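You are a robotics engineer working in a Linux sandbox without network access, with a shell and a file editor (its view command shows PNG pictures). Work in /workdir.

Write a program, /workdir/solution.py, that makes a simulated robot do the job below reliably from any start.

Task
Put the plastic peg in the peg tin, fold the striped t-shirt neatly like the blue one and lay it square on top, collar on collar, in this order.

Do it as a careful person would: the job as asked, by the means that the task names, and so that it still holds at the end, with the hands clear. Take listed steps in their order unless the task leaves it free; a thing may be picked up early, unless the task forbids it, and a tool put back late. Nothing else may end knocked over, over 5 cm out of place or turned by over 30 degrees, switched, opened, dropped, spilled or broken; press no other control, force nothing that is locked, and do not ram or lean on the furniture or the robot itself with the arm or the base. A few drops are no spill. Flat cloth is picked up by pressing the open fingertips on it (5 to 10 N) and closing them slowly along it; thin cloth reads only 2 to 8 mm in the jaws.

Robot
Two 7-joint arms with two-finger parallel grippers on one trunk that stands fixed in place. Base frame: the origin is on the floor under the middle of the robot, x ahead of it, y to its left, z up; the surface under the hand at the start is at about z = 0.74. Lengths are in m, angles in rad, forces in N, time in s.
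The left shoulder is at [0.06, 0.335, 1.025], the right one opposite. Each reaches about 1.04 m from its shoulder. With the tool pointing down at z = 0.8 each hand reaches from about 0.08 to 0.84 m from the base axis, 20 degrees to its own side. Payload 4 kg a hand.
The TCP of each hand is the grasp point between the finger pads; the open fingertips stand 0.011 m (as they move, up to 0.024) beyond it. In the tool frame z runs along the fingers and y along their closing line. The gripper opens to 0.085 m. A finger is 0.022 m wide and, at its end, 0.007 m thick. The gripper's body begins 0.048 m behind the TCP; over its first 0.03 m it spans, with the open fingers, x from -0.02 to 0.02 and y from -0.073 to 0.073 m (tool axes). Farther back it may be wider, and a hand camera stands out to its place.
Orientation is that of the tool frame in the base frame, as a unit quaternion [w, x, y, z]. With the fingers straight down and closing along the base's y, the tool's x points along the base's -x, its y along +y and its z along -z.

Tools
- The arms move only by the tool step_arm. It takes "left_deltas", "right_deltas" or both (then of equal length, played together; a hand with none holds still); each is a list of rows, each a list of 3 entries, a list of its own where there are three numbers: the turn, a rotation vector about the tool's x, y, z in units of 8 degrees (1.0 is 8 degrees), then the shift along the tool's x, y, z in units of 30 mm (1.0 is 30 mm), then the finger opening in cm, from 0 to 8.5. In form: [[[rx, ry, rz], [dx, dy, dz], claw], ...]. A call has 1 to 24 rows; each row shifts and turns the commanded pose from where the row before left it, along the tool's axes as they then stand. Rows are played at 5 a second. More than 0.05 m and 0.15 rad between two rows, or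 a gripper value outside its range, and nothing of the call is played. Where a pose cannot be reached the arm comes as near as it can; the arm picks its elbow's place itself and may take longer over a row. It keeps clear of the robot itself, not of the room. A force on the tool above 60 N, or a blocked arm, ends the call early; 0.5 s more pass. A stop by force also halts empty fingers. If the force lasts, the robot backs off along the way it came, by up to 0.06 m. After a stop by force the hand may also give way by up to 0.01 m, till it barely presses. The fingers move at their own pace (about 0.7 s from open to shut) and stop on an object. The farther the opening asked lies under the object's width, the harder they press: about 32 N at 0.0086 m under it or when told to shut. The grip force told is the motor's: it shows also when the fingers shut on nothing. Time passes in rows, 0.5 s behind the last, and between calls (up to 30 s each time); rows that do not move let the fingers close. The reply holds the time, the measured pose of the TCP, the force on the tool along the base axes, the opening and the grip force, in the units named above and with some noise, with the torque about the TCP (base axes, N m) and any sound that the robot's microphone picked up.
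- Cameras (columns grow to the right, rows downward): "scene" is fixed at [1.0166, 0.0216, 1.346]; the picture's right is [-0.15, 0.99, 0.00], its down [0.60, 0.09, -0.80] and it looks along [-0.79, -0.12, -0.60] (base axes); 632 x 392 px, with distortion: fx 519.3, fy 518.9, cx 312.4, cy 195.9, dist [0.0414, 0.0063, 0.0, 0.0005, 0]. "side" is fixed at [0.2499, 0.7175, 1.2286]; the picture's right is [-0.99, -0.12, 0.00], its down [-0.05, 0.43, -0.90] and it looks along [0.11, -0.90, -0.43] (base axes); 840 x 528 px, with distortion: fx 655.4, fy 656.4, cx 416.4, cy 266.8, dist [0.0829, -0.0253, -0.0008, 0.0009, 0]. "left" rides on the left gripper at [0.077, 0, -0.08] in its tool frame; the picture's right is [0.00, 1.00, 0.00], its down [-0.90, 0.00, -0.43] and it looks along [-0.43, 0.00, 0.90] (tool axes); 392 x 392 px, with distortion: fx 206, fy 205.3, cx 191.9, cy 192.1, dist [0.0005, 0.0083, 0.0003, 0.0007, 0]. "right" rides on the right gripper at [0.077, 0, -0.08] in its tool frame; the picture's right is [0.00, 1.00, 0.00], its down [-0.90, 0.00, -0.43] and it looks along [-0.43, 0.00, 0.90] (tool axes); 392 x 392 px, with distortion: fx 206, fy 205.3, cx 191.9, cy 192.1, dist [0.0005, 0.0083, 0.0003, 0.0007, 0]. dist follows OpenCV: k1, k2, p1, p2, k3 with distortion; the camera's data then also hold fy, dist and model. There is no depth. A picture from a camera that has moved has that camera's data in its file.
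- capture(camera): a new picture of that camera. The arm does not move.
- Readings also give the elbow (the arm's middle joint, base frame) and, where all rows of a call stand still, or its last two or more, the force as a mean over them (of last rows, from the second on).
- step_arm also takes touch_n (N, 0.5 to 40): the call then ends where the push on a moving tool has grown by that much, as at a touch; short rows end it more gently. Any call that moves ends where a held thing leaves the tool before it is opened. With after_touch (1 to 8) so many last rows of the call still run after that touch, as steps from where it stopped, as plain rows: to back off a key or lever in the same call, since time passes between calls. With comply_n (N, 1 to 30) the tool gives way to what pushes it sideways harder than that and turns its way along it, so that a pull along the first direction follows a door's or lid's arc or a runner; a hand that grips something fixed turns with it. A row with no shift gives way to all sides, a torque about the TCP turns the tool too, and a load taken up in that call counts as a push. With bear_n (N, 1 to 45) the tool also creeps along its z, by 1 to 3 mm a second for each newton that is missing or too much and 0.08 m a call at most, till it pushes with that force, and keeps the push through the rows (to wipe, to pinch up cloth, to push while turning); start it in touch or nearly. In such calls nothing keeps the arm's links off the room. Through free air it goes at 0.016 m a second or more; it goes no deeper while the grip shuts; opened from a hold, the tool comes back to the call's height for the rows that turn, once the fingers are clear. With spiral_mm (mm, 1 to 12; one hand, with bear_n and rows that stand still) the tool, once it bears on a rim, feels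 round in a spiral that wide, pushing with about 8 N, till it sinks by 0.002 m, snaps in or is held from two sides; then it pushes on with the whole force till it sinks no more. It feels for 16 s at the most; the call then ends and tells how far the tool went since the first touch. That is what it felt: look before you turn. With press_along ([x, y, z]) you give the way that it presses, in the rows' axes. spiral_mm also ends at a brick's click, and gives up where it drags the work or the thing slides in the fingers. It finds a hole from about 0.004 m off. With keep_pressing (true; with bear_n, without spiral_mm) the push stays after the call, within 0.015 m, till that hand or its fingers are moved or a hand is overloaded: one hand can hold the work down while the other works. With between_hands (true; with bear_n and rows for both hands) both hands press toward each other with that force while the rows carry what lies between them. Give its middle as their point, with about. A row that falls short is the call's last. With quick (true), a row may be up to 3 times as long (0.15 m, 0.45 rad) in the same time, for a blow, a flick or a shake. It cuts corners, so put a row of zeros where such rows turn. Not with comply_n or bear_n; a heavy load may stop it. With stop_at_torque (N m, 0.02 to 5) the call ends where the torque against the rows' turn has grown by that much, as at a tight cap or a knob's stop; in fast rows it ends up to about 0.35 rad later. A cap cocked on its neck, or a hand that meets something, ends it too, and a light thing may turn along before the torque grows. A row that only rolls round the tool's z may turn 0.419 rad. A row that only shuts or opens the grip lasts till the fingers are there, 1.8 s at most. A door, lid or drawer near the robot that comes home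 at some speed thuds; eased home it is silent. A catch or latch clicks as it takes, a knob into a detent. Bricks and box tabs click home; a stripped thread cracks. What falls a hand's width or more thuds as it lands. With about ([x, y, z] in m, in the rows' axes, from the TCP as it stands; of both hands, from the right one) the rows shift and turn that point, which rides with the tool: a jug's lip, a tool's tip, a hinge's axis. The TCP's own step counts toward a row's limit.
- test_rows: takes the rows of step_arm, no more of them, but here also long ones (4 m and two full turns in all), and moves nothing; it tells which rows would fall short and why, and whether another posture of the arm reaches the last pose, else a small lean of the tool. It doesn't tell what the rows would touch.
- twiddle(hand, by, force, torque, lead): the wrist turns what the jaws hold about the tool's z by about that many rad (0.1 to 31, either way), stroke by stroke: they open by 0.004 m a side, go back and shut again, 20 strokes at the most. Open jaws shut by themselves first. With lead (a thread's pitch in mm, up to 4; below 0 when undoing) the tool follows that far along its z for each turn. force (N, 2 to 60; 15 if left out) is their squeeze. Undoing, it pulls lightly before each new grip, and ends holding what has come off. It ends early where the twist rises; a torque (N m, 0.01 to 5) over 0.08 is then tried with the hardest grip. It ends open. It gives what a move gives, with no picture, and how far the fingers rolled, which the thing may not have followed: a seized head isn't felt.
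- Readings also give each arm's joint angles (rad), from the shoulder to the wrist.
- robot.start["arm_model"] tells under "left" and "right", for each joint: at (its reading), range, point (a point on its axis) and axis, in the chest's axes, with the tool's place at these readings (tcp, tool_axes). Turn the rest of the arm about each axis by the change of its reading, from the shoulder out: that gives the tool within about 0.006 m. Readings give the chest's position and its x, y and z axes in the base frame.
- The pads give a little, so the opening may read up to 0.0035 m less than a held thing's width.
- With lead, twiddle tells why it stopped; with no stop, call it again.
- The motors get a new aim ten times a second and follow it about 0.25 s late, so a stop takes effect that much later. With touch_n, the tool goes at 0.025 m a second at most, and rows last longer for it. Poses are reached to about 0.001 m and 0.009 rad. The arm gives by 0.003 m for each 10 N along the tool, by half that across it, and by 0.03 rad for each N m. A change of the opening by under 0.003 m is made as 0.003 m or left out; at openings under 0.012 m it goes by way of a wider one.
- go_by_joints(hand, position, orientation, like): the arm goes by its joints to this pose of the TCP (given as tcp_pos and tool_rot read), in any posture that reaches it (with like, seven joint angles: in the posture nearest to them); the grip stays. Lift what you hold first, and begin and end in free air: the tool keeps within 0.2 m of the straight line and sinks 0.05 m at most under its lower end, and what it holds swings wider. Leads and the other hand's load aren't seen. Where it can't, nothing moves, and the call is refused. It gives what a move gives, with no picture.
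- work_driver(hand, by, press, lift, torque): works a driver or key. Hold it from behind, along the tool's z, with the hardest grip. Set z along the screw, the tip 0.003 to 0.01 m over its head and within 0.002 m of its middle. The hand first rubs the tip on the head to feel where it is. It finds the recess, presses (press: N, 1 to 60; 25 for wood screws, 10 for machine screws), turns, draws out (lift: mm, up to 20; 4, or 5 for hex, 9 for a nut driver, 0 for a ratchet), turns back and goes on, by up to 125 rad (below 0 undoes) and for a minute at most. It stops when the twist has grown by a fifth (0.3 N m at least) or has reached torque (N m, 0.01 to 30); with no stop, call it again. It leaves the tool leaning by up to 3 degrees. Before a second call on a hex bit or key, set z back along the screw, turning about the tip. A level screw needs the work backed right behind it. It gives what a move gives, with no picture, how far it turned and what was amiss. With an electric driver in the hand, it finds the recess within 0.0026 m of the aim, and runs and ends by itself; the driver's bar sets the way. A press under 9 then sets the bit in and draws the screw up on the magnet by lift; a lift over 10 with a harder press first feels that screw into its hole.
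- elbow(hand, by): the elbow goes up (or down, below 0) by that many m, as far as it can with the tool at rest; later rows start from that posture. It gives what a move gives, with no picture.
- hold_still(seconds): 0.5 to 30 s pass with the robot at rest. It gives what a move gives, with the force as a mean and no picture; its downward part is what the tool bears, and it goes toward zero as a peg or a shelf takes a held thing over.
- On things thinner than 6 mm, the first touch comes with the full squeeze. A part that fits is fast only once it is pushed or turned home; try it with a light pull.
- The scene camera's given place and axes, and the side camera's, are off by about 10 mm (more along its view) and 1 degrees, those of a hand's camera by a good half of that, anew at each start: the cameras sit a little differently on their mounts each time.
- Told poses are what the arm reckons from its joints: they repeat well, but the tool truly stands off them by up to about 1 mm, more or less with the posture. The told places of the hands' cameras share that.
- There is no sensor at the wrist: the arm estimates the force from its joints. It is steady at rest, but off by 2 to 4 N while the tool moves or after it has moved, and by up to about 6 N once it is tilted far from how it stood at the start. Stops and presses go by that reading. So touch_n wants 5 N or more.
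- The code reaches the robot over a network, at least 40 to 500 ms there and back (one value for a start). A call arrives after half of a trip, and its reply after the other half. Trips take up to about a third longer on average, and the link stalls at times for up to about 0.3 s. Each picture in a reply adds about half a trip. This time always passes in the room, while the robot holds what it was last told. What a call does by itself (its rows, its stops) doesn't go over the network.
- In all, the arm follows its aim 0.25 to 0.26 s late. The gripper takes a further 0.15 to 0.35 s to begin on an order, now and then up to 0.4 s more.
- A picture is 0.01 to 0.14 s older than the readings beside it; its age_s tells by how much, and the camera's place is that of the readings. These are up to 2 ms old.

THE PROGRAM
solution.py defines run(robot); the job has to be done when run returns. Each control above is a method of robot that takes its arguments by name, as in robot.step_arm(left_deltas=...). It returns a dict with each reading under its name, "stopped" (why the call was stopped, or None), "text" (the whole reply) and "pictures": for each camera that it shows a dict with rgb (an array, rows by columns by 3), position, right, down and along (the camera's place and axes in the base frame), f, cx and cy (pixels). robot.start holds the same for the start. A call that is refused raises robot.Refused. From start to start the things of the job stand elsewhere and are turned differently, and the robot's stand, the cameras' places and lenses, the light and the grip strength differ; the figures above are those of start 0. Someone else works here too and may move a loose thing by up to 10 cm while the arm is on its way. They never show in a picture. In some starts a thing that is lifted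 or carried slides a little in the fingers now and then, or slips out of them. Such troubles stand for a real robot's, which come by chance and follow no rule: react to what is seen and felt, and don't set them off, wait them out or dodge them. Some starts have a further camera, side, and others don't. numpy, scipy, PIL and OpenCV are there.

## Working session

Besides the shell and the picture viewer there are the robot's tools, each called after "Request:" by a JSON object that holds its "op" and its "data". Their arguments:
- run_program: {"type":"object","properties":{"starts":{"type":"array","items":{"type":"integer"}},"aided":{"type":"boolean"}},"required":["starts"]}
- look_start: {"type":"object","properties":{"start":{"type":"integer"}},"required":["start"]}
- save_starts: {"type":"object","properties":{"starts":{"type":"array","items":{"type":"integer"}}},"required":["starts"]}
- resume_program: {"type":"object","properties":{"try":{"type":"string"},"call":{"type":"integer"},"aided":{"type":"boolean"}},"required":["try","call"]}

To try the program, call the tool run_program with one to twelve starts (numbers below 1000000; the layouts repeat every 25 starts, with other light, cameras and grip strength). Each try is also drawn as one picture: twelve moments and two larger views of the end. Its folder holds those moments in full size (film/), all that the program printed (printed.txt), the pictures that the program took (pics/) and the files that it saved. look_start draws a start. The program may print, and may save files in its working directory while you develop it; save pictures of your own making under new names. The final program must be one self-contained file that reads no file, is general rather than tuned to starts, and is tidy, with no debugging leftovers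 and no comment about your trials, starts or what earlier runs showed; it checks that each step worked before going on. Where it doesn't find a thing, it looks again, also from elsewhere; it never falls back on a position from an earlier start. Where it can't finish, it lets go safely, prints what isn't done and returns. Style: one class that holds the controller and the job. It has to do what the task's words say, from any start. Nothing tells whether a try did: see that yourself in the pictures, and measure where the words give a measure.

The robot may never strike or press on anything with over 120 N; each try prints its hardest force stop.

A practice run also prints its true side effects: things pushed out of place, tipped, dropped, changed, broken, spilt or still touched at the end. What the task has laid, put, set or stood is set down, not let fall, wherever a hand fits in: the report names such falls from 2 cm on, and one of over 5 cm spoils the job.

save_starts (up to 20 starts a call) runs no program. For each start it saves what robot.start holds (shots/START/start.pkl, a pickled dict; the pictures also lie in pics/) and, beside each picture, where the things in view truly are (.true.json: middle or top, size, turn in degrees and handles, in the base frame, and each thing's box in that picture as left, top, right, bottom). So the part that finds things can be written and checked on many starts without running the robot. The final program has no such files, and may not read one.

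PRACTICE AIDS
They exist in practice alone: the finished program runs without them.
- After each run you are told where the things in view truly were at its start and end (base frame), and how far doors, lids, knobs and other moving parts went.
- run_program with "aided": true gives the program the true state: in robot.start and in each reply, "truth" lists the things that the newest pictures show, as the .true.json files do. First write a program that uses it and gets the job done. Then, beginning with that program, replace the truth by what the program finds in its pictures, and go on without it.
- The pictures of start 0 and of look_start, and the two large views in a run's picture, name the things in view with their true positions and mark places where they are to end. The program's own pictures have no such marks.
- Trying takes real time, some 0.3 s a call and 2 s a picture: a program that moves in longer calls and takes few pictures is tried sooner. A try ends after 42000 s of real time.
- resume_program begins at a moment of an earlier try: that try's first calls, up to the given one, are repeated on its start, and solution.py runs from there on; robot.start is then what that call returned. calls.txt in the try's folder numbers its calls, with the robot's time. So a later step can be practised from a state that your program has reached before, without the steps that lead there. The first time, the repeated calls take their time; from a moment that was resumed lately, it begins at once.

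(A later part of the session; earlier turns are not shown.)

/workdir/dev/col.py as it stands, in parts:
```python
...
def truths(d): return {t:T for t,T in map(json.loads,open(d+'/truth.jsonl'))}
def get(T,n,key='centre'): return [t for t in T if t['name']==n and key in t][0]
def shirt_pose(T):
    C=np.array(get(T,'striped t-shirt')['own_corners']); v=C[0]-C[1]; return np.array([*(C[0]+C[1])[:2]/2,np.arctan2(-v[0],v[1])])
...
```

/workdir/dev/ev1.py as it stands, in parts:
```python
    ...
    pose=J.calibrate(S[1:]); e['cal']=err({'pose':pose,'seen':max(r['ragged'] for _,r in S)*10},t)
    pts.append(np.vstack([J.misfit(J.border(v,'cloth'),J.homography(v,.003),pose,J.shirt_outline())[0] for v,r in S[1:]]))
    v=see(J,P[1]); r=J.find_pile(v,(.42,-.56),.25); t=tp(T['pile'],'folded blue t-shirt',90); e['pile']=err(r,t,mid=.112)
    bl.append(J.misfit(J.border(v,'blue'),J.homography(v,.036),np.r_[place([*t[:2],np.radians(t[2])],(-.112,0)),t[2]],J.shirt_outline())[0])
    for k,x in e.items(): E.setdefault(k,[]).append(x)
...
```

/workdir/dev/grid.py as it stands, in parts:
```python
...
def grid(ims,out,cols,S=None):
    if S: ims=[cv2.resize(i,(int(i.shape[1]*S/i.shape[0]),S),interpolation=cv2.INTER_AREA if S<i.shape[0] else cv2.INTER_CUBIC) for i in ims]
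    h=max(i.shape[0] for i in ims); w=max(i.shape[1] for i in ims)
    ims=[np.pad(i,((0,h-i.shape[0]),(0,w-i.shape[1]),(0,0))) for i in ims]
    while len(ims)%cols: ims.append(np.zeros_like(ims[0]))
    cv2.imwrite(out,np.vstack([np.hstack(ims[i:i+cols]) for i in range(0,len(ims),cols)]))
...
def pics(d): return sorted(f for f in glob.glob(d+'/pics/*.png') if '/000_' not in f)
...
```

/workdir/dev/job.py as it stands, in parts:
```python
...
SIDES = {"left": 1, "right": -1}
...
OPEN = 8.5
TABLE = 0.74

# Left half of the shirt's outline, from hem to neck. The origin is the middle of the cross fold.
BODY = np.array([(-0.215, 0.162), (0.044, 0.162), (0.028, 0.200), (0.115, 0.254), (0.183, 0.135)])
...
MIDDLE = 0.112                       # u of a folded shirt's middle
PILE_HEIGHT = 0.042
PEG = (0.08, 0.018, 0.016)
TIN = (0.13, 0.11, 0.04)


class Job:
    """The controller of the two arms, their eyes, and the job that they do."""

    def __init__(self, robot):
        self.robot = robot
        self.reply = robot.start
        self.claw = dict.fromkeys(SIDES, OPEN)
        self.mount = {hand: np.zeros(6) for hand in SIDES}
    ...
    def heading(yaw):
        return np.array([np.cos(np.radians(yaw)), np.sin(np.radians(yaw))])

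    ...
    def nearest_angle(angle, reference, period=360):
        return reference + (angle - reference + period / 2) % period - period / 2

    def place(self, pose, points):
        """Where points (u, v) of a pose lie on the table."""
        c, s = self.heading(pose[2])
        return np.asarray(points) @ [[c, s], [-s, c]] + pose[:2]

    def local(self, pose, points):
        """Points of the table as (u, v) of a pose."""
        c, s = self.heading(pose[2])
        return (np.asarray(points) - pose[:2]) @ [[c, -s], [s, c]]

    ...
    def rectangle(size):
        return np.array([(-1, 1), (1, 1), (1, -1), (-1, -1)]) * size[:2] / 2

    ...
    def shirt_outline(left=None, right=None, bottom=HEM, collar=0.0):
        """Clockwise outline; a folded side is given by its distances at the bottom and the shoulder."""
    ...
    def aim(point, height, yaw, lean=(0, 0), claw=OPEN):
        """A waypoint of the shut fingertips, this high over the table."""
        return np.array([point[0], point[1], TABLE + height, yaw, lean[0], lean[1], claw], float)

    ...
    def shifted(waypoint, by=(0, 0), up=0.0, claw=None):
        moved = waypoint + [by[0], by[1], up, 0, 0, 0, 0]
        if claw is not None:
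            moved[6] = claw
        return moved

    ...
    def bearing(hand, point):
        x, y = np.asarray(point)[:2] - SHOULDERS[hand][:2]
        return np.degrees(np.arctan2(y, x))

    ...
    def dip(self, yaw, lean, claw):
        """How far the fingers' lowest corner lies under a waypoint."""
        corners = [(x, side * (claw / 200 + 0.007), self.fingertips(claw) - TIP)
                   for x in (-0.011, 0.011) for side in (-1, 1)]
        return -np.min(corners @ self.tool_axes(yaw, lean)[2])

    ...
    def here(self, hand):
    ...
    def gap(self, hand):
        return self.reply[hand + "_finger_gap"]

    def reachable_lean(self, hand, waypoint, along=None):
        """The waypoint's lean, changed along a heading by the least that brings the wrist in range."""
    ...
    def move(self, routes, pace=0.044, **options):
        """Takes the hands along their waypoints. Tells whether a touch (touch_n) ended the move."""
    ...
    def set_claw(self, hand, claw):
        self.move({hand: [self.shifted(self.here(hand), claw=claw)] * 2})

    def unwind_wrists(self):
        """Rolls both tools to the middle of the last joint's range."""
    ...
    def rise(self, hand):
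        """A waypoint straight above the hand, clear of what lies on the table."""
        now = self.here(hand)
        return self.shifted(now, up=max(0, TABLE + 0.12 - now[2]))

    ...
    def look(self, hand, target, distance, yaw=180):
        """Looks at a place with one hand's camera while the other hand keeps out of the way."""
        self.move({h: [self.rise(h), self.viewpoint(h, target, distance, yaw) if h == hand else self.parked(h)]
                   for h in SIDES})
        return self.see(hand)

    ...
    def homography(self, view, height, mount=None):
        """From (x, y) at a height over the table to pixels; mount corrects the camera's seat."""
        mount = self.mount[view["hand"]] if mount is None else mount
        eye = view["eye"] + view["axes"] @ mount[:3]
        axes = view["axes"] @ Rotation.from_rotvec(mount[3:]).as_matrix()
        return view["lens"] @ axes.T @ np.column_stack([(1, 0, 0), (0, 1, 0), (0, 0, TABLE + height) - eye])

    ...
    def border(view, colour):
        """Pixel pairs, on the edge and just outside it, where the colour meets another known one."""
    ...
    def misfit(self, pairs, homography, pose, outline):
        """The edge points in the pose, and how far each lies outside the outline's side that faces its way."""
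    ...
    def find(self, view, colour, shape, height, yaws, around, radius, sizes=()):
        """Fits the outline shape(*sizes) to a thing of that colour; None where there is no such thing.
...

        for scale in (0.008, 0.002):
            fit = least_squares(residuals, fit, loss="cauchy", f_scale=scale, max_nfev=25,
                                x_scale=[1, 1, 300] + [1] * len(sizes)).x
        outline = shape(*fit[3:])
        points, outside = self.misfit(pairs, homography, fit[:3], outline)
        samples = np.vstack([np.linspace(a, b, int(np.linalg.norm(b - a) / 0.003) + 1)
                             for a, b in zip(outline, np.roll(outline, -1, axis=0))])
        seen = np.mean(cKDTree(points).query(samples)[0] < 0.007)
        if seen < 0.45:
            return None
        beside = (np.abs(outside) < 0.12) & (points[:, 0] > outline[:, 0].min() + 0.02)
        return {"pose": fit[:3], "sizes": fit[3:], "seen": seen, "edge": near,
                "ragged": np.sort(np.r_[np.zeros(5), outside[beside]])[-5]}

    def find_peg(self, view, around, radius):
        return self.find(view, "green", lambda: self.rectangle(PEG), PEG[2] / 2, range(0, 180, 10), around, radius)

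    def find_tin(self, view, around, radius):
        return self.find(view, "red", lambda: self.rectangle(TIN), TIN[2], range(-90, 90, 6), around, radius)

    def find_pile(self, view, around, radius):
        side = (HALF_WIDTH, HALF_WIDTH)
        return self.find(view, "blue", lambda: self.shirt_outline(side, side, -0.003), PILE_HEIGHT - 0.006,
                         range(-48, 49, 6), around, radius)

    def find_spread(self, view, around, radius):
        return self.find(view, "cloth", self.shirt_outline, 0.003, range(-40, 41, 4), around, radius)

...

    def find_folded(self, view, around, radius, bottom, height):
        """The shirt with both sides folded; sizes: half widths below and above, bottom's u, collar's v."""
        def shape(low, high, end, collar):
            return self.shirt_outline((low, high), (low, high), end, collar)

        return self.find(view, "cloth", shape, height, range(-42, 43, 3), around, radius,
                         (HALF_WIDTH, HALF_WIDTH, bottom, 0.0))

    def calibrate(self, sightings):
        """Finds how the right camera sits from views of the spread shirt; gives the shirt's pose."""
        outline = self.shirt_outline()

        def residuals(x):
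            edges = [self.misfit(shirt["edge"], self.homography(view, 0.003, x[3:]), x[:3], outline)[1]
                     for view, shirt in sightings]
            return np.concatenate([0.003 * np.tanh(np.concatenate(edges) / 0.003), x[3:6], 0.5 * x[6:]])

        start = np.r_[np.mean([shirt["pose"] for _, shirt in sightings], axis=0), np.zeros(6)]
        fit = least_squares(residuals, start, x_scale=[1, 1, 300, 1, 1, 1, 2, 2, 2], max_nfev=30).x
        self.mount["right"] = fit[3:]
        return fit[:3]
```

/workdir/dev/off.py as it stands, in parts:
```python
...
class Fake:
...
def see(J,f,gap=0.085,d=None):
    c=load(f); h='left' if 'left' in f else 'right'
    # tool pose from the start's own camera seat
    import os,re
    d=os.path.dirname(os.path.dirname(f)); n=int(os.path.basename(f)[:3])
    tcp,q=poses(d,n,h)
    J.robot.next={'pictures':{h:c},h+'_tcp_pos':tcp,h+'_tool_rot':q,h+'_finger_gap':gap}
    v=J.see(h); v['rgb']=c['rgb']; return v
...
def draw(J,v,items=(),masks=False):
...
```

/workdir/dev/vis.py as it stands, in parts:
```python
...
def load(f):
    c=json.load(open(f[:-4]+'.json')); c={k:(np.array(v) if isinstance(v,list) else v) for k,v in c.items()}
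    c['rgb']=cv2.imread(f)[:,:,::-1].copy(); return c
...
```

View /workdir/dev/m.png

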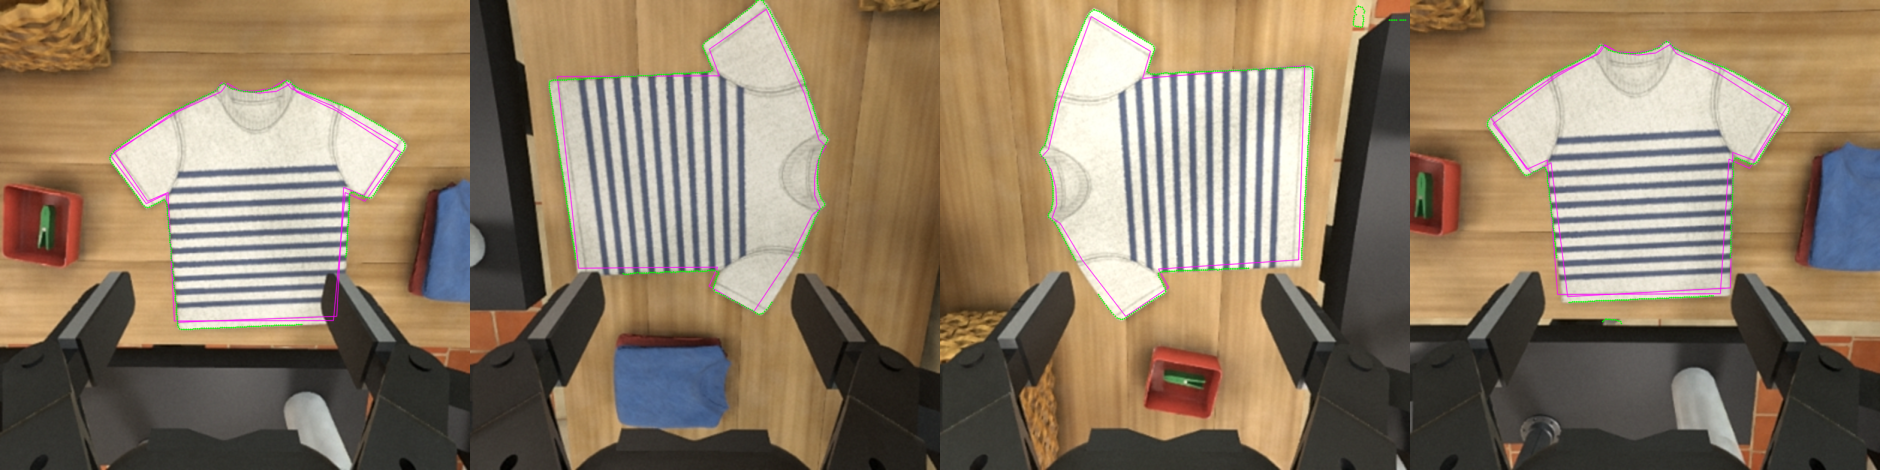

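```bash
cd /workdir/dev; cat > ev0.py <<'E'
from off import *
import pickle
np.set_printoptions(suppress=True,linewidth=200)
J=job.Job(Fake()); D=[]
for d in SUR:
    P=pics(d); T=truths(d); sp=shirt_pose(T['s180']); t=np.r_[place(sp,(.219,0)),np.degrees(sp[2])]
    g=get(T['s180'],'striped t-shirt'); print(J.local(t,np.array(g['own_corners']+[g['neck']])[:,:2]).round(3).ravel())
    S=[]
    for k in(7,8,9):
        v=see(J,P[k]); pairs=J.border(v,'cloth'); del v['masks'],v['rgb']; S.append((v,pairs))
    v=see(J,P[1]); pairs=J.border(v,'blue'); del v['masks'],v['rgb']; b=get(T['pile'],'folded blue t-shirt')
    D.append((t,S,(v,pairs),np.r_[b['centre'][:2],b['yaw']+90]))
pickle.dump(D,open('edges.pkl','wb'))
E
python3 ev0.py | sort | uniq | head -12
cat > ev0b.py <<'E'
from off import *
import pickle
from scipy.optimize import least_squares
np.set_printoptions(suppress=True,linewidth=200)
D=pickle.load(open('edges.pkl','rb')); J=job.Job(Fake())
half=np.vstack([job.BODY,job.COLLAR])*1.03
def full(h): h=h.copy(); h[-1,1]=0; return np.vstack([h,(h*(1,-1))[-2::-1]])
for it in range(3):
    o=full(half); pts=[]; M=[]
    for t,S,_,_ in D:
        near=[(v,p[np.abs(J.misfit(p,J.homography(v,.003,np.zeros(6)),t,o)[1])<.025]) for v,p in S]
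        f=lambda m: np.r_[0.003*np.tanh(np.concatenate([J.misfit(p[::2],J.homography(v,.003,m),t,o)[1] for v,p in near])/.003),m[:3],.5*m[3:]]
        m=least_squares(f,np.zeros(6),max_nfev=15).x; M.append(m)
        pts+=[(J.homography(v,.003,m),p,t) for v,p in near]
    M=np.array(M); print('mount',(M.mean(0)*1e3).round(1),(M.std(0)*1e3).round(1))
    # the seats' errors average to nothing
    pts=[(J.homography(v,.003,m-M.mean(0)),p,t) for (t,S,_,_),m in zip(D,M) for v,p in S]
    Q=[]
    for H,p,t in pts:
        r=np.dstack([p,np.ones(p.shape[:2])])@np.linalg.inv(H).T; Q.append(J.local(t,r[...,:2]/r[...,2:]))
    Q=np.vstack(Q); Q=Q[np.abs(J.misfit(Q,np.eye(3),np.zeros(3),o)[1])<.02]
    half=least_squares(lambda h:J.misfit(Q[::8],np.eye(3),np.zeros(3),full(h.reshape(-1,2)))[1],half.ravel(),loss='cauchy',f_scale=.002,max_nfev=15).x.reshape(-1,2)
    print(half.round(4).tolist())
bl=[J.misfit(p,J.homography(v,.036,m-M.mean(0)),np.r_[J.place(b,(-.112,0)),b[2]],o)[0] for (t,S,(v,p),b),m in zip(D,M)]
im=np.zeros((1000,1900,3),np.uint8)
def px(p,c,k,r): return np.c_[c-p[:,1]*k,r-p[:,0]*k].round().astype(np.int32)
for Q,c,k,r,o in((Q[:,0],550,2000,520,full(half)),(np.vstack(bl),1500,3500,900,J.shirt_outline((.0945,)*2,(.0945,)*2,-.003))):
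    q=px(Q,c,k,r); q=q[(q>=0).all(1)&(q[:,0]<1900)&(q[:,1]<1000)]; im[q[:,1],q[:,0]]=255
    cv2.polylines(im,[px(o,c,k,r)],True,(0,0,255),1)
cv2.imwrite('m.png',im)
E
python3 ev0b.py
```

```text
[-0.219  0.166 -0.219 -0.166  0.127 -0.252  0.127  0.252  0.216  0.   ]
[-0.219  0.166 -0.219 -0.166  0.127 -0.252  0.127  0.252  0.216 -0.001]
[-0.219  0.166 -0.219 -0.166  0.127 -0.253  0.128  0.252  0.216 -0.001]
[-0.219  0.166 -0.219 -0.166  0.128 -0.252  0.128  0.253  0.216  0.001]
[-0.219  0.167 -0.219 -0.167  0.126 -0.253  0.128  0.252  0.216 -0.001]
[-0.219  0.167 -0.219 -0.167  0.127 -0.252  0.127  0.252  0.215 -0.001]
[-0.219  0.167 -0.219 -0.167  0.127 -0.253  0.127  0.252  0.216  0.   ]
mount [ 0.6 -1.  -2.3 -2.3  2.1  0.6] [2.2 2.1 7.3 4.8 5.3 6.8]
[[-0.2202, 0.1656], [0.0431, 0.1656], [0.0273, 0.2045], [0.7196, 0.6307], [0.126, 0.2661], [0.2259, 0.0591], [0.2317, 0.0533], [0.22, 0.0381], [0.2141, 0.0]]
mount [0.8 0.  0.1 0.5 1.7 0.8] [2.3 2.1 7.2 5.  5.5 6.9]
[[-0.2201, 0.1655], [0.0434, 0.1657], [0.027, 0.2045], [0.4645, 0.4731], [-0.1028, 0.7421], [0.2249, 0.0611], [0.2311, 0.0528], [0.2202, 0.0388], [0.2141, 0.0]]
mount [0.7 0.  0.1 0.5 1.7 0.9] [2.3 2.1 7.2 5.  5.5 6.9]
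[[-0.2201, 0.1655], [0.0434, 0.1657], [0.027, 0.2045], [0.4645, 0.4731], [-0.1028, 0.7421], [0.2249, 0.061], [0.2311, 0.0528], [0.2202, 0.0388], [0.2141, 0.0]]
```

View /workdir/dev/m.png

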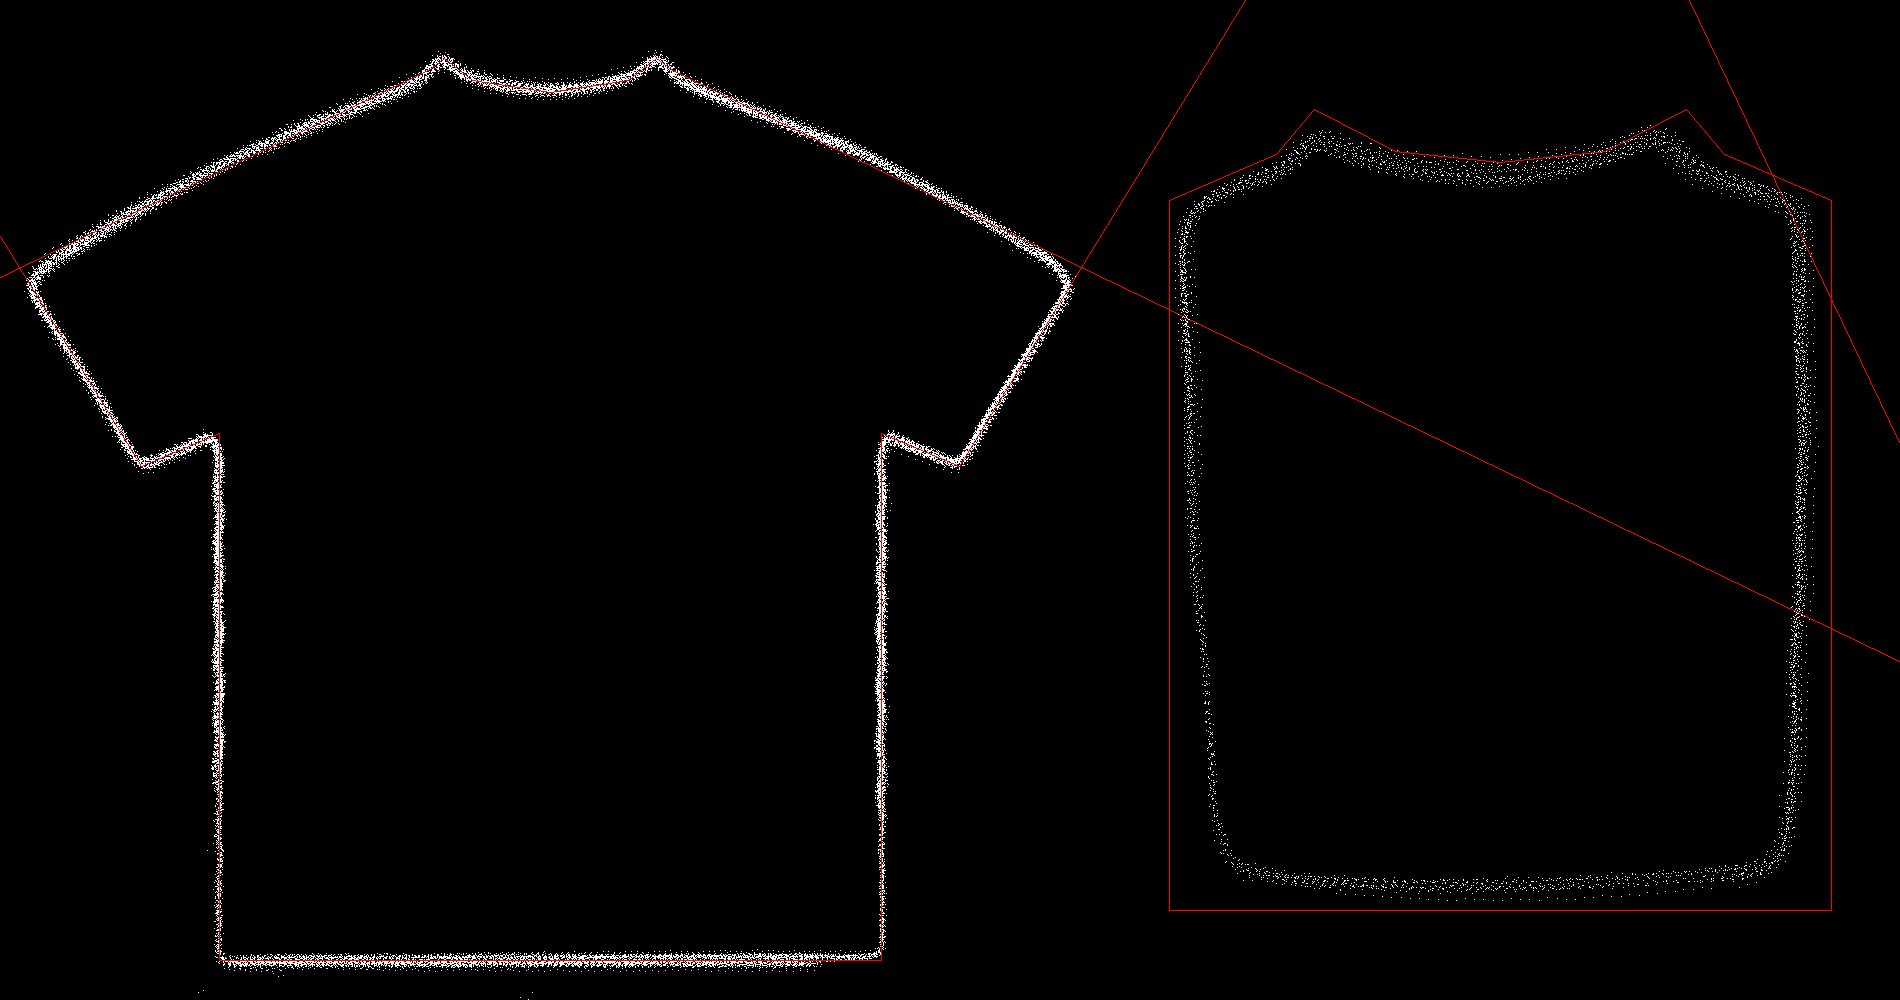

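```bash
cd /workdir/dev; python3 - <<'E'
s=open('job.py').read()
a=s.index('# Left half of the shirt'); b=s.index('PILE_HEIGHT =')
s=s[:a]+'''# Left halves of outlines, from the near end to the neck: of the spread shirt and of a folded one.
BODY = np.array([(-0.220, 0.166), (0.043, 0.166), (0.027, 0.205), (0.121, 0.261), (0.189, 0.140)])
COLLAR = np.array([(0.222, 0.064), (0.231, 0.053), (0.220, 0.038), (0.214, 0.0)])
FOLDED = np.array([(-0.107, 0.074), (-0.085, 0.083), (0.0, 0.088), (0.082, 0.088), (0.098, 0.060),
                   (0.106, 0.049), (0.098, 0.028), (0.094, 0.0)])
HEM, TOP = BODY[0, 0], COLLAR[1, 0]
HALF_WIDTH, HALF_LENGTH = 0.0945, 0.1145  # of a folded shirt
'''+s[b:]
s=s.replace('''        side = (HALF_WIDTH, HALF_WIDTH)
        return self.find(view, "blue", lambda: self.shirt_outline(side, side, -0.003), PILE_HEIGHT - 0.006,
                         range(-48, 49, 6), around, radius)''','''        outline = np.vstack([FOLDED, FOLDED[-2::-1] * (1, -1)])
        return self.find(view, "blue", lambda: outline, PILE_HEIGHT - 0.006, range(-48, 49, 6), around, radius)''')
s=s.replace("query(samples)[0] < 0.007)","query(samples)[0] < 0.006 + 0.025 * np.abs(outline).max())")
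s=s.replace("return np.concatenate([0.003 * np.tanh(np.concatenate(edges) / 0.003), x[3:6], 0.5 * x[6:]])","return np.r_[0.002 * np.arcsinh(np.concatenate(edges) / 0.002), x[3:] * (2.5, 2.5, 1, 1, 1, 1)]")
open('job.py','w').write(s)
s=open('ev1.py').read()
s=s.replace("mid=.112","mid=0"); s=s[:s.index("im=np.zeros((1000")]
s='\n'.join(l for l in s.split('\n') if 'bl.append' not in l and 'pts.append' not in l)
open('ev1.py','w').write(s)
E
python3 ev1.py
```

```text
50 2.5 [ 0.7  1.1  5.1 -0.  -0.1 -0. ] ['peg0', 'tin1']
51 2.3 [ 1.1  0.1 -6.3 -0.1 -0.1 -0. ] ['tin0']
t2 2.2 [-1.7  0.7 -6.4 -0.2 -0.1 -0. ] []
t3 2.4 [ 2.1  0.7 -1.3  0.   0.6  0.2] []
54 2.4 [ 2.8 -0.  -3.8 -0.1  0.4  0.1] []
55 2.1 [ 0.5 -2.2  3.1  0.2 -0.1 -0. ] []
t6 2.6 [ 5.3  0.2  5.2 -0.   0.3  0.1] []
57 2.6 [ 2.8  1.3 -6.2  0.2  0.5  0.1] []
58 2.2 [-0.7 -2.8  4.9 -0.1 -0.   0. ] []
59 2.4 [-1.4 -0.2  0.9 -0.3 -0.2 -0. ] []
60 2.5 [ 0.9 -2.7 -3.5  0.3  0.4  0.1] []
61 2.5 [  1.4  -6.1 -12.2   0.7   0.2   0. ] ['tin1', 'peg2', 's6', 's7', 's8', 's9']
62 2.4 [ 0.6 -0.1  9.  -0.3  0.   0. ] []
63 2.6 [ 1.9 -1.1 -8.1 -0.1  0.3  0.1] ['tin1']
14 2.5 [ 1.2 -1.4 -1.2  0.3  0.6  0.1] ['tin1']
65 2.1 [-1.7  0.1 -3.2 -0.2 -0.2 -0. ] []
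66 2.6 [ -1.5  -1.3 -11.7   0.2  -0.2  -0.1] []
67 2.4 [-2.   0.3 -1.7 -0.4 -0.5 -0.1] []
68 2.3 [ 2.7  2.   7.  -0.5  0.2  0. ] []
69 1.9 [ 0.1 -0.6  2.3 -0.   0.3  0.1] []
70 2.7 [-0.8  1.   9.4 -0.3 -0.2 -0. ] []
71 2.5 [ 2.2 -1.5 -4.5 -0.   0.4  0.1] []
72 2.2 [-2.6 -3.9 18.9  0.1 -0.3 -0.1] ['s7']
73 2.8 [ 1.3 -0.6 12.5 -0.4  0.3  0.1] ['tin1']
74 2.5 [ 1.4 -0.6  0.1  0.2  0.5  0.1] ['tin1']
peg0 mean [-2.5  1.2 -0.4 86.3] sd [ 4.6  5.7  1.5 10.9] max [ 10.6  13.3   5.1 100. ] minseen 50.0
tin0 mean [-0.7  1.1  0.  97.4] sd [4.1 5.6 0.6 4.6] max [  9.2  14.7   1.1 100. ] minseen 80.0
peg1 mean [ 0.1  0.1 -0.1 96.4] sd [5.8 5.1 0.8 6.6] max [ 10.5  11.6   2.1 100. ] minseen 80.0
tin1 mean [ 1.4  2.1 -0.3 54.4] sd [2.8 5.3 0.5 4.5] max [ 5.8 10.5  1.6 61.1] minseen 45.0
tin2 mean [-0.9  1.4  0.  95.9] sd [ 3.3  4.7  0.8 10. ] max [  7.6  11.3   2.8 100. ] minseen 51.0
peg2 mean [-1.7  1.8 -0.  95.2] sd [3.4 4.8 1.5 7.9] max [  8.8  12.9   6.2 100. ] minseen 73.0
s6 mean [ 0.8  2.5 -0.  89.1] sd [5.7 4.1 0.5 7.8] max [18.8  9.7  1.2 97.1] minseen 65.0
s7 mean [-0.8 -0.5 -0.  88.8] sd [5.4 6.2 0.4 5.8] max [14.7 19.7  1.1 91.9] minseen 62.0
s8 mean [ 2.5  0.  -0.  91.1] sd [4.5 6.4 0.5 7. ] max [ 8.6 18.7  1.  95.4] minseen 57.0
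s9 mean [ 0.8  1.3  0.2 89.4] sd [6.5 5.1 0.5 5.6] max [18.9  9.9  1.  94.8] minseen 64.0
cal mean [ 0.3 -0.2  0.   6.4] sd [1.  0.7 0.4 4.5] max [ 2.7  1.8  1.1 22.1] minseen 2.0
pile mean [ 0.6 -0.3  1.  84.1] sd [1.7 1.3 0.5 9.2] max [  3.7   3.6   2.  100. ] minseen 69.0
```

```bash
cd /workdir/dev; python3 - <<'E'
s=open('job.py').read()
s=s[:s.index("    def calibrate(self, sightings):")]
s=s.replace('''        if seen < 0.45:
            return None
        beside''','''        if seen < 0.3:
            return None
        beside''').replace('''"seen": seen, "edge": near,
''','''"seen": seen,
''')
s+='''    def seek(self, hand, finder, targets, distance, what):
        """Looks at the targets in turn, and closer at anything seen in part, till the thing is in plain view."""
        for target in targets:
            for _ in range(2):
                thing = finder(self.look(hand, target, distance), target, 0.26)
                if thing is None:
                    break
                if thing["seen"] > 0.6:
                    return thing
                target = thing["pose"][:2]
        raise RuntimeError(f"{what} is not to be seen")

    def calibrate(self):
        """Finds how the hand cameras sit on their mounts, from views of the spread shirt."""
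        pose = self.seek("right", self.find_spread, SHIRT_VIEWS, 0.48, "the spread shirt")["pose"]
        views = [self.look("right", pose, 0.44, yaw) for yaw in (270, 180, 90)]
        views.append(self.look("left", self.place(pose, (0, 0.15)), 0.42))
        self.fit_mounts(views, pose)

    def fit_mounts(self, views, pose):
        outline, edges = self.shirt_outline(), []
        for view in views:
            pairs = self.border(view, "cloth")
            edges.append(pairs[np.abs(self.misfit(pairs, self.homography(view, 0.003), pose, outline)[1]) < 0.04])

        def residuals(x):
            mounts = dict(zip(SIDES, x[3:].reshape(2, 6)))
            misses = [self.misfit(edge, self.homography(view, 0.003, mounts[view["hand"]]), x[:3], outline)[1]
                      for view, edge in zip(views, edges)]
            return np.r_[0.002 * np.arcsinh(np.concatenate(misses) / 0.002),
                         x[3:] * np.tile((2, 2, 0.7, 1, 1, 1), 2)]

        fit = least_squares(residuals, np.r_[pose, np.zeros(12)], x_scale=[1, 1, 300] + [1] * 12, max_nfev=30).x
        self.mount = dict(zip(SIDES, fit[3:].reshape(2, 6)))

    # ---- the peg ----

    def stow_peg(self):
        """Gives the tin's pose once the peg is seen to lie in it."""
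        places = PEG_VIEWS
        for claw in (4.2, 4.2, 3.2, 4.2, 3.2, None):
            tin = self.seek("left", self.find_tin, places, 0.40, "the tin")["pose"]
            places = [tin[:2], *PEG_VIEWS]
            peg = self.seek("left", self.find_peg, places, 0.40, "the peg")["pose"]
            ends = self.local(tin, self.place(peg, [(-0.035, 0), (0.035, 0)]))
            if np.all(np.abs(ends) < np.divide(TIN[:2], 2)):
                return tin
            try:
                if claw and self.pick_peg(peg, claw):
                    self.set_peg_down(tin)
            except RuntimeError as trouble:
                print(f"Peg: {trouble}; looking again.")
                self.let_go()
        raise RuntimeError("the peg would not go into the tin")

    def pick_peg(self, peg, claw):
        for _ in range(3):
            yaw = self.nearest_angle(peg[2], 180 + self.bearing("left", peg), 180)
            self.move({"left": [self.aim(peg, 0.09, yaw)]})
            close = self.find_peg(self.see("left"), peg, 0.12)
            if close is None:
                return False
            peg, before = close["pose"], peg
            if np.linalg.norm(peg[:2] - before[:2]) < 0.02:
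                break
        yaw = self.nearest_angle(peg[2], yaw, 180)
        above = self.aim(peg, 0.05, yaw, claw=claw)
        self.move({"left": [above, above]})
        if self.move({"left": [self.aim(peg, 0.004, yaw, claw=claw)]}, pace=0.01, touch_n=12):
            return False
        self.set_claw("left", 1.0)
        if 0.0115 < self.gap("left") < 0.024:
            return True
        self.set_claw("left", claw)
        return False

    def set_peg_down(self, tin):
        carry, rest = TIN[2] + 0.015, 0.0095
        for _ in range(3):
            now = self.here("left")
            yaw = self.nearest_angle(tin[2], np.clip(now[3] - self.bearing("left", tin), 135, 225)
                                     + self.bearing("left", tin), 180)
            self.move({"left": [self.aim(now, carry, now[3], claw=1.0), self.aim(tin, carry, yaw, claw=1.0)]},
                      pace=0.035)
            close = self.find_tin(self.see("left"), tin, 0.12)
            if close is None:
                raise RuntimeError("the tin is gone from under the hand")
            if np.linalg.norm(close["pose"][:2] - tin[:2]) > 0.012:
                tin = close["pose"]
                continue
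            self.move({"left": [self.aim(tin, rest, yaw, claw=1.0)]}, pace=0.01, touch_n=8)
            if self.here("left")[2] < TABLE + rest + 0.015:
                self.set_claw("left", 3.2)
                return
        raise RuntimeError("the peg met something above the tin's floor")

    # ---- the shirt ----

    def pinch(self, spots, drift, thinnest):
        """Presses the open fingertips on the cloth and closes them slowly, one of them staying put."""
        self.move({hand: [self.rise(hand), self.shifted(spot, up=0.07), spot] for hand, spot in spots.items()})
        hands = list(spots)
        for force in (7, 9, 10):
            self.move({hand: [self.here(hand)] * 3 for hand in hands}, bear_n=force)
            opening = spots[hands[0]][6]
            claws = [*np.arange(opening - 0.4, 0.69, -0.4), 0, 0]
            self.move({hand: [self.shifted(self.here(hand), drift * (opening - claw) / 200, claw=claw)
                              for claw in claws] for hand in hands}, bear_n=force)
            hands = [hand for hand in hands if self.gap(hand) < thinnest]
            if not hands or force == 10:
                break
            self.move({hand: [self.shifted(spots[hand], up=0.006)] * 4 + [spots[hand]] for hand in hands})
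        if any(self.gap(hand) < 0.0012 for hand in spots):
            raise RuntimeError("the fingers took no cloth")

    def release(self, outward, height):
        """Opens a little and strokes the pinched ridge over, outward, before the hands rise."""
        strokes = [(0.005, 0, 2.0)] + [(0.008, 0, 2.6)] * 3 + [(0.018, 0, 2.6), (0.028, 0, 2.6), (0.038, 0, 2.6),
                                                               (0.045, 0.02, 2.6), (0.05, 0.05, 2.6)]
        routes = {}
        for hand in SIDES:
            now = self.here(hand)
            level = height + max(0, self.dip(now[3], now[4:6], 2.6) - 0.004)
            routes[hand] = [self.aim(now[:2] + outward * way, level + up, now[3], now[4:6], claw)
                            for way, up, claw in strokes]
        self.move(routes)

    def fold_spot(self, hand, point, yaw, claw):
        """A pinch with both fingertips level; the far hand leans ahead, which keeps its camera high."""
        least = 28 if hand == "left" else 0
        for turn in (0, -10, -20, -30):
            spot = self.aim(point, 0, yaw + turn + 180, least * self.heading(yaw + turn), claw)
            farther = self.shifted(spot, (0, -0.015))
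            spot[4:6] = self.reachable_lean(hand, farther, along=yaw + turn)
            if np.linalg.norm(spot[4:6]) < 38:
                break
        return self.shifted(spot, up=0.004 + self.dip(spot[3], spot[4:6], claw))

    def tuck(self, shirt, side, drag):
        """Folds one side of the shirt under, and draws the shirt that way by drag."""
        opening, height = 3.5, 0.165
        outward = side * self.heading(shirt[2] + 90)
        spots = {hand: self.fold_spot(hand, self.place(shirt, (u, side * v)), shirt[2], opening)
                 for hand, (u, v) in SIDE_PINCHES.items()}
        self.pinch(spots, -outward, 0.0026)
        run = height + (0.035 if drag > 0.04 else 0)

        def routes(*stations):
            return {hand: [self.aim(spot[:2] + outward * (way - opening / 200), up, spot[3], spot[4:6], 0)
                           for way, up in stations] for hand, spot in spots.items()}

        self.move(routes(((drag - run) / 4, height / 4), *[(drag - run, height)] * 2), pace=0.035)
        self.move(routes((drag - 0.1 * run, 0.1 * height + 0.003), (drag, 0.012)), pace=0.028)
        self.release(outward, 0.010)

    def fold_sides(self, tin):
        """Folds both sides under; the first fold also draws the shirt left, into both hands' reach."""
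        shirt = self.seek("right", self.find_spread, SHIRT_VIEWS, 0.48, "the spread shirt")["pose"]
        limit = min(self.place(tin, self.rectangle(TIN))[:, 1].min() - 0.03, 0.07)
        drag = np.clip(limit - self.place(shirt, (0, HALF_WIDTH))[1], 0, 0.19)
        self.tuck(shirt, 1, drag)
        places = [self.place(shirt, (0, drag)), *SHIRT_VIEWS]
        shirt = self.seek("right", self.find_tucked, places, 0.44, "the shirt with one side folded")["pose"]
        self.tuck(shirt, -1, 0)
        return self.seek("right", self.find_strip, [shirt[:2], *SHIRT_VIEWS], 0.44, "the shirt with its sides folded")

    def fold_onto(self, strip, pile):
        """Lifts the shirt by its cross fold and lays it on the pile, hem half underneath."""
        opening, hang, run, grip = 4.0, 0.235, 0.29, np.mean(strip["sizes"][:2]) - 0.022
        shirt, end = strip["pose"], -HALF_LENGTH - 0.024

        def routes(pose, *stations, claw=0):
            return {hand: [self.aim(self.place(pose, (u, side * grip)), up, pose[2] + 180 + 90 * side,
                                    lean * self.heading(pose[2]), claw) for u, up, lean in stations]
                    for hand, side in SIDES.items()}

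        spots = routes(shirt, (CROSS_FOLD, 0.008, 0), claw=opening)
        self.pinch({hand: route[0] for hand, route in spots.items()}, self.heading(shirt[2]), 0.0054)
        clear = PILE_HEIGHT + hang + 0.008
        self.move(routes(shirt, (CROSS_FOLD + 0.06, 0.05, 0), (CROSS_FOLD + 0.2, hang, 25),
                         (CROSS_FOLD + 0.2, clear, 30)), pace=0.04)
        self.move(routes(pile, *[(end + run, clear, 35)] * 4), pace=0.028)
        self.move(routes(pile, (end + run - 0.008, PILE_HEIGHT + hang, 35), (end + run / 2, PILE_HEIGHT + hang / 2, 30),
                         (end + 0.024, PILE_HEIGHT + 0.032, 25), (end, PILE_HEIGHT + 0.02, 25)), pace=0.03)
        self.release(-self.heading(pile[2]), PILE_HEIGHT + 0.018)

    # ---- the pile ----

    def arc(self, start, side, length, slip, turn, steps):
        """Poses of the pile as it is pushed sideways, slip degrees off square, while it turns evenly."""
        yaws = start[2] + turn * (np.arange(steps) + 0.5) / steps
        strides = length / steps * self.heading(yaws + 90 * side + slip).T
        return start + np.column_stack([np.vstack([(0, 0), np.cumsum(strides, axis=0)]),
                                        np.linspace(0, turn, steps + 1)])

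    def plan_slide(self, pile, goal, tolerance):
        """The side, length, slip and curvature (rad/m) of the steady push that ends nearest to the goal."""
        side = np.sign(self.local(pile, goal[:2])[1])

        def residuals(x):
            end = self.arc(pile, side, x[0], x[1], np.degrees(x[0] * x[2]), 8)[-1]
            return np.r_[(end - goal) / tolerance, x[1] / 15, x[2] / 1.0]

        return side, *least_squares(residuals, (0.2, 0, 0), bounds=((0, -17, -1.4), (0.6, 17, 1.4)),
                                    x_scale=(1, 200, 10)).x

    def slide(self, pile, goal, tolerance, lean):
        """Pushes the pile by its lowest shirt, with the edges of the open fingers."""
        side, length, slip, curvature = self.plan_slide(pile, goal, tolerance)
        poses = self.arc(pile, side, length, slip, np.degrees(length * curvature), int(length / 0.04) + 1)
        along = side * (0.012 * curvature + HALF_WIDTH * np.tan(np.radians(slip)))
        across = HALF_WIDTH + np.dot(self.heading(lean), (0.011, -0.013))

        def beside(pose, gap=0.0, up=0.0):
            yaw, tilt = pose[2] + 90, side * lean * self.heading(pose[2] + 90)
            return self.aim(self.place(pose, (along, -side * (across + gap))),
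                            up + 0.006 + self.dip(yaw, tilt, OPEN), yaw, tilt)

        self.move({"right": [beside(pile, 0.03, 0.14), beside(pile, 0.03, 0.045)]})
        if self.move({"right": [beside(pile, 0.03)]}, pace=0.01, touch_n=12):
            return
        self.move({"right": [beside(pose) for pose in poses]}, pace=0.02)
        self.move({"right": [beside(poses[-1], 0.025), beside(poses[-1], 0.03, 0.12)]})

    def fetch_pile(self, shirt):
        """Slides the pile up to the shirt. Gives its own place and the one where it now lies."""
        home = pile = self.seek("right", self.find_pile, PILE_VIEWS, 0.40, "the pile")["pose"]
        goal = np.array([max(0.54, shirt[0] - 0.09), self.place(shirt, (0, -HALF_WIDTH))[1] - 0.14, -3])
        for _ in range(3):
            if pile[1] > goal[1] - 0.04:
                return home, pile
            self.slide(pile, goal, (0.03, 0.003, 12), 5)
            pile = self.seek("right", self.find_pile, [goal[:2] - (0.02, 0), *PILE_VIEWS], 0.40, "the pile")["pose"]
        raise RuntimeError("the pile would not slide")

    def see_packet(self, around):
        """The folded shirt on the pile: the pose of its middle, and its length and width."""
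        packet = self.seek("right", self.find_packet, [around[:2], *PILE_VIEWS], 0.40, "the folded shirt")
        bottom = packet["sizes"][2]
        middle = np.r_[self.place(packet["pose"], ((TOP + bottom) / 2, 0)), packet["pose"][2]]
        return middle, np.array([TOP - bottom, 2 * max(packet["sizes"][:2])]), packet["ragged"]

    def return_pile(self, pile, packet, home):
        """Slides the pile home; it is hidden now, so it is followed by the shirt on top."""
        offset, turn = self.local(packet, pile[:2]), pile[2] - packet[2]
        for _ in range(3):
            self.slide(pile, home, (0.004, 0.004, 4), 30)
            packet = self.see_packet(home)[0]
            pile = np.r_[self.place(packet, offset), packet[2] + turn]
            if np.linalg.norm(pile[:2] - home[:2]) < 0.035 and abs(pile[2] - home[2]) < 20:
                return
        raise RuntimeError("the pile would not slide back to its place")

    # ---- the job ----

    def let_go(self):
        """Lowers what the hands hold till it rests, opens them and lifts them clear."""
        holding = [hand for hand in SIDES if self.claw[hand] < 2 and self.reply[hand + "_grasp_force"] > 5
                   and self.gap(hand) > 0.0012]
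        if holding:
            poses = {hand: self.here(hand) for hand in holding}
            self.move({hand: [self.aim(now, 0.01, now[3], now[4:6], now[6])] for hand, now in poses.items()},
                      pace=0.01, touch_n=8)
        self.move({hand: [self.shifted(self.here(hand), claw=max(3.2, self.claw[hand]))] * 3 + [
            self.shifted(self.rise(hand), claw=max(3.2, self.claw[hand]))] for hand in SIDES})

    def work(self):
        self.unwind_wrists()
        self.calibrate()
        tin = self.stow_peg()
        strip = self.fold_sides(tin)
        home, pile = self.fetch_pile(strip["pose"])
        self.fold_onto(strip, pile)
        packet, size, ragged = self.see_packet(pile)
        print("packet", (1000 * self.local(pile, packet[:2])).round(), round(packet[2] - pile[2], 1),
              (1000 * size).round(), round(1000 * ragged))
        self.return_pile(pile, packet, home)


def run(robot):
    Job(robot).work()
'''
s=s.replace('''    def find_folded(self, view, around, radius, bottom, height):''','''    def find_strip(self, view, around, radius):
        return self.find_folded(view, around, radius, HEM, 0.007)

    def find_packet(self, view, around, radius):
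        return self.find_folded(view, around, radius, TOP - 2 * HALF_LENGTH, PILE_HEIGHT + 0.014)

    def find_folded(self, view, around, radius, bottom, height):''')
s=s.replace('''TIN = (0.13, 0.11, 0.04)
''','''TIN = (0.13, 0.11, 0.04)

SIDE_PINCHES = {"left": (0.173, 0.088), "right": (-0.193, 0.092)}  # (u, v) on a side's fold line
CROSS_FOLD = -0.004                  # u of the last fold

# Places to look at, in turn, till a thing is found.
PEG_VIEWS = [(0.48, 0.16), (0.38, 0.0), (0.36, 0.32), (0.62, 0.2)]
SHIRT_VIEWS = [(0.55, -0.16), (0.45, -0.32), (0.6, 0.02)]
PILE_VIEWS = [(0.52, -0.56), (0.42, -0.7), (0.6, -0.36)]
''')
open('job.py','w').write(s)
E
cat > ev2.py <<'E'
from off import *
np.set_printoptions(suppress=True,linewidth=200)
def err(r,t,per=360):
    if r is None: return np.full(4,np.nan)
    return np.r_[(r['pose'][:2]-t[:2])*1e3,(r['pose'][2]-t[2]+per/2)%per-per/2,r['seen']*100]
def tp(T,n,add=0): b=get(T,n); return np.r_[b['centre'][:2],b['yaw']+add]
E={}
for d in SUR:
    J=job.Job(Fake()); P=pics(d); T=truths(d); e={}; t0=time.time()
    pose=J.find_spread(see(J,P[6]),(.55,-.16),.26)['pose']; J.fit_mounts([see(J,P[k]) for k in(7,8,9,0)],pose); t1=time.time()-t0
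    v=see(J,P[0]); e['peg0']=err(J.find_peg(v,(.48,.16),.26),tp(T['over'],'plastic peg'),180); e['tin0']=err(J.find_tin(v,(.48,.16),.26),tp(T['over'],'peg tin',90),180)
    t=tp(T['peg'],'plastic peg'); v=see(J,P[3]); e['peg1']=err(J.find_peg(v,t[:2],.12),t,180)
    t=tp(T['tin'],'peg tin',90); v=see(J,P[4],0.015); e['tin1']=err(J.find_tin(v,t[:2],.12),t,180)
    sp=shirt_pose(T['s180']); t=np.r_[place(sp,(.219,0)),np.degrees(sp[2])]; e['s']=err(J.find_spread(see(J,P[6]),(.55,-.16),.26),t)
    for k,x in e.items(): E.setdefault(k,[]).append(x)
print(t1)
for k,x in E.items():
    x=np.array(x); print(k,'n',np.isfinite(x[:,0]).sum(),'mean',np.nanmean(x,0).round(1),'sd',np.nanstd(x,0).round(1),'max',np.nanmax(np.abs(x),0).round(1),'minseen',np.nanmin(x[:,3]).round())
ims=[]
for n in(11,24,14):
    P=sorted(glob.glob(f'../runs/008_start{n}/pics/*right.png'))[1:]; J=job.Job(Fake())
    for f,fi,sh,z in((P[1],J.find_tucked,lambda a,b:J.shirt_outline((a,b)),.005),(P[3],J.find_strip,None,.007),(P[4],lambda *a:J.find_folded(*a,0.002,.014),None,.014)):
        try: v=see(J,f)
        except Exception as x: print(x); continue
        r=fi(v,(.5,-.05),.26); print(n,r and {k:np.round(x,3) for k,x in r.items()})
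        sh=sh or (lambda a,b,c,d:J.shirt_outline((a,b),(a,b),c,d)); ims.append(draw(J,v,[(r,sh(*r['sizes']),z)] if r else [])[:560,100:700])
grid(ims,'m.png',5,350)
E
python3 ev2.py
```

```text
1.4698891639709473
peg0 n 24 mean [-1.3 -1.7 -0.2 85.4] sd [ 3.9  3.8  1.5 10.8] max [ 10.    9.4   4.7 100. ] minseen 50.0
tin0 n 25 mean [-0.4 -1.8  0.2 98.4] sd [2.4 1.5 0.5 4.2] max [  7.4   5.6   1.3 100. ] minseen 81.0
peg1 n 25 mean [-0.2 -0.8  0.1 97. ] sd [2.7 3.  0.6 5.6] max [  6.2   8.7   1.2 100. ] minseen 83.0
tin1 n 25 mean [ 0.8 -0.9 -0.1 53.6] sd [1.8 1.6 0.5 3.6] max [ 4.4  3.6  1.5 60.5] minseen 45.0
s n 25 mean [ 0.3 -0.2 -0.1 90.9] sd [1.1 0.8 0.3 4.3] max [ 2.6  1.8  0.8 97.3] minseen 82.0
11 {'pose': array([ 0.514, -0.028,  3.272]), 'sizes': array([0.101, 0.102]), 'seen': np.float64(0.939), 'ragged': np.float64(0.007)}
11 {'pose': array([ 0.512, -0.025,  2.767]), 'sizes': array([ 0.096,  0.097, -0.22 , -0.003]), 'seen': np.float64(1.0), 'ragged': np.float64(0.008)}
11 {'pose': array([ 0.399, -0.033,  1.704]), 'sizes': array([ 0.092,  0.113, -0.007,  0.002]), 'seen': np.float64(1.0), 'ragged': np.float64(0.003)}
24 {'pose': array([ 0.57 , -0.027,  4.097]), 'sizes': array([0.097, 0.092]), 'seen': np.float64(0.933), 'ragged': np.float64(0.003)}
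24 {'pose': array([ 0.568, -0.028,  6.008]), 'sizes': array([ 0.096,  0.091, -0.22 ,  0.002]), 'seen': np.float64(0.48), 'ragged': np.float64(0.001)}
24 {'pose': array([ 0.45 , -0.037,  4.62 ]), 'sizes': array([ 0.091,  0.11 , -0.001,  0.001]), 'seen': np.float64(1.0), 'ragged': np.float64(0.003)}
14 {'pose': array([ 0.475, -0.018,  4.975]), 'sizes': array([0.096, 0.086]), 'seen': np.float64(0.949), 'ragged': np.float64(0.004)}
14 {'pose': array([ 0.471, -0.021,  3.926]), 'sizes': array([ 0.095,  0.091, -0.213,  0.002]), 'seen': np.float64(1.0), 'ragged': np.float64(0.002)}
14 {'pose': array([ 0.355, -0.031,  3.983]), 'sizes': array([ 0.087,  0.121, -0.   ,  0.011]), 'seen': np.float64(1.0), 'ragged': np.float64(0.005)}
```

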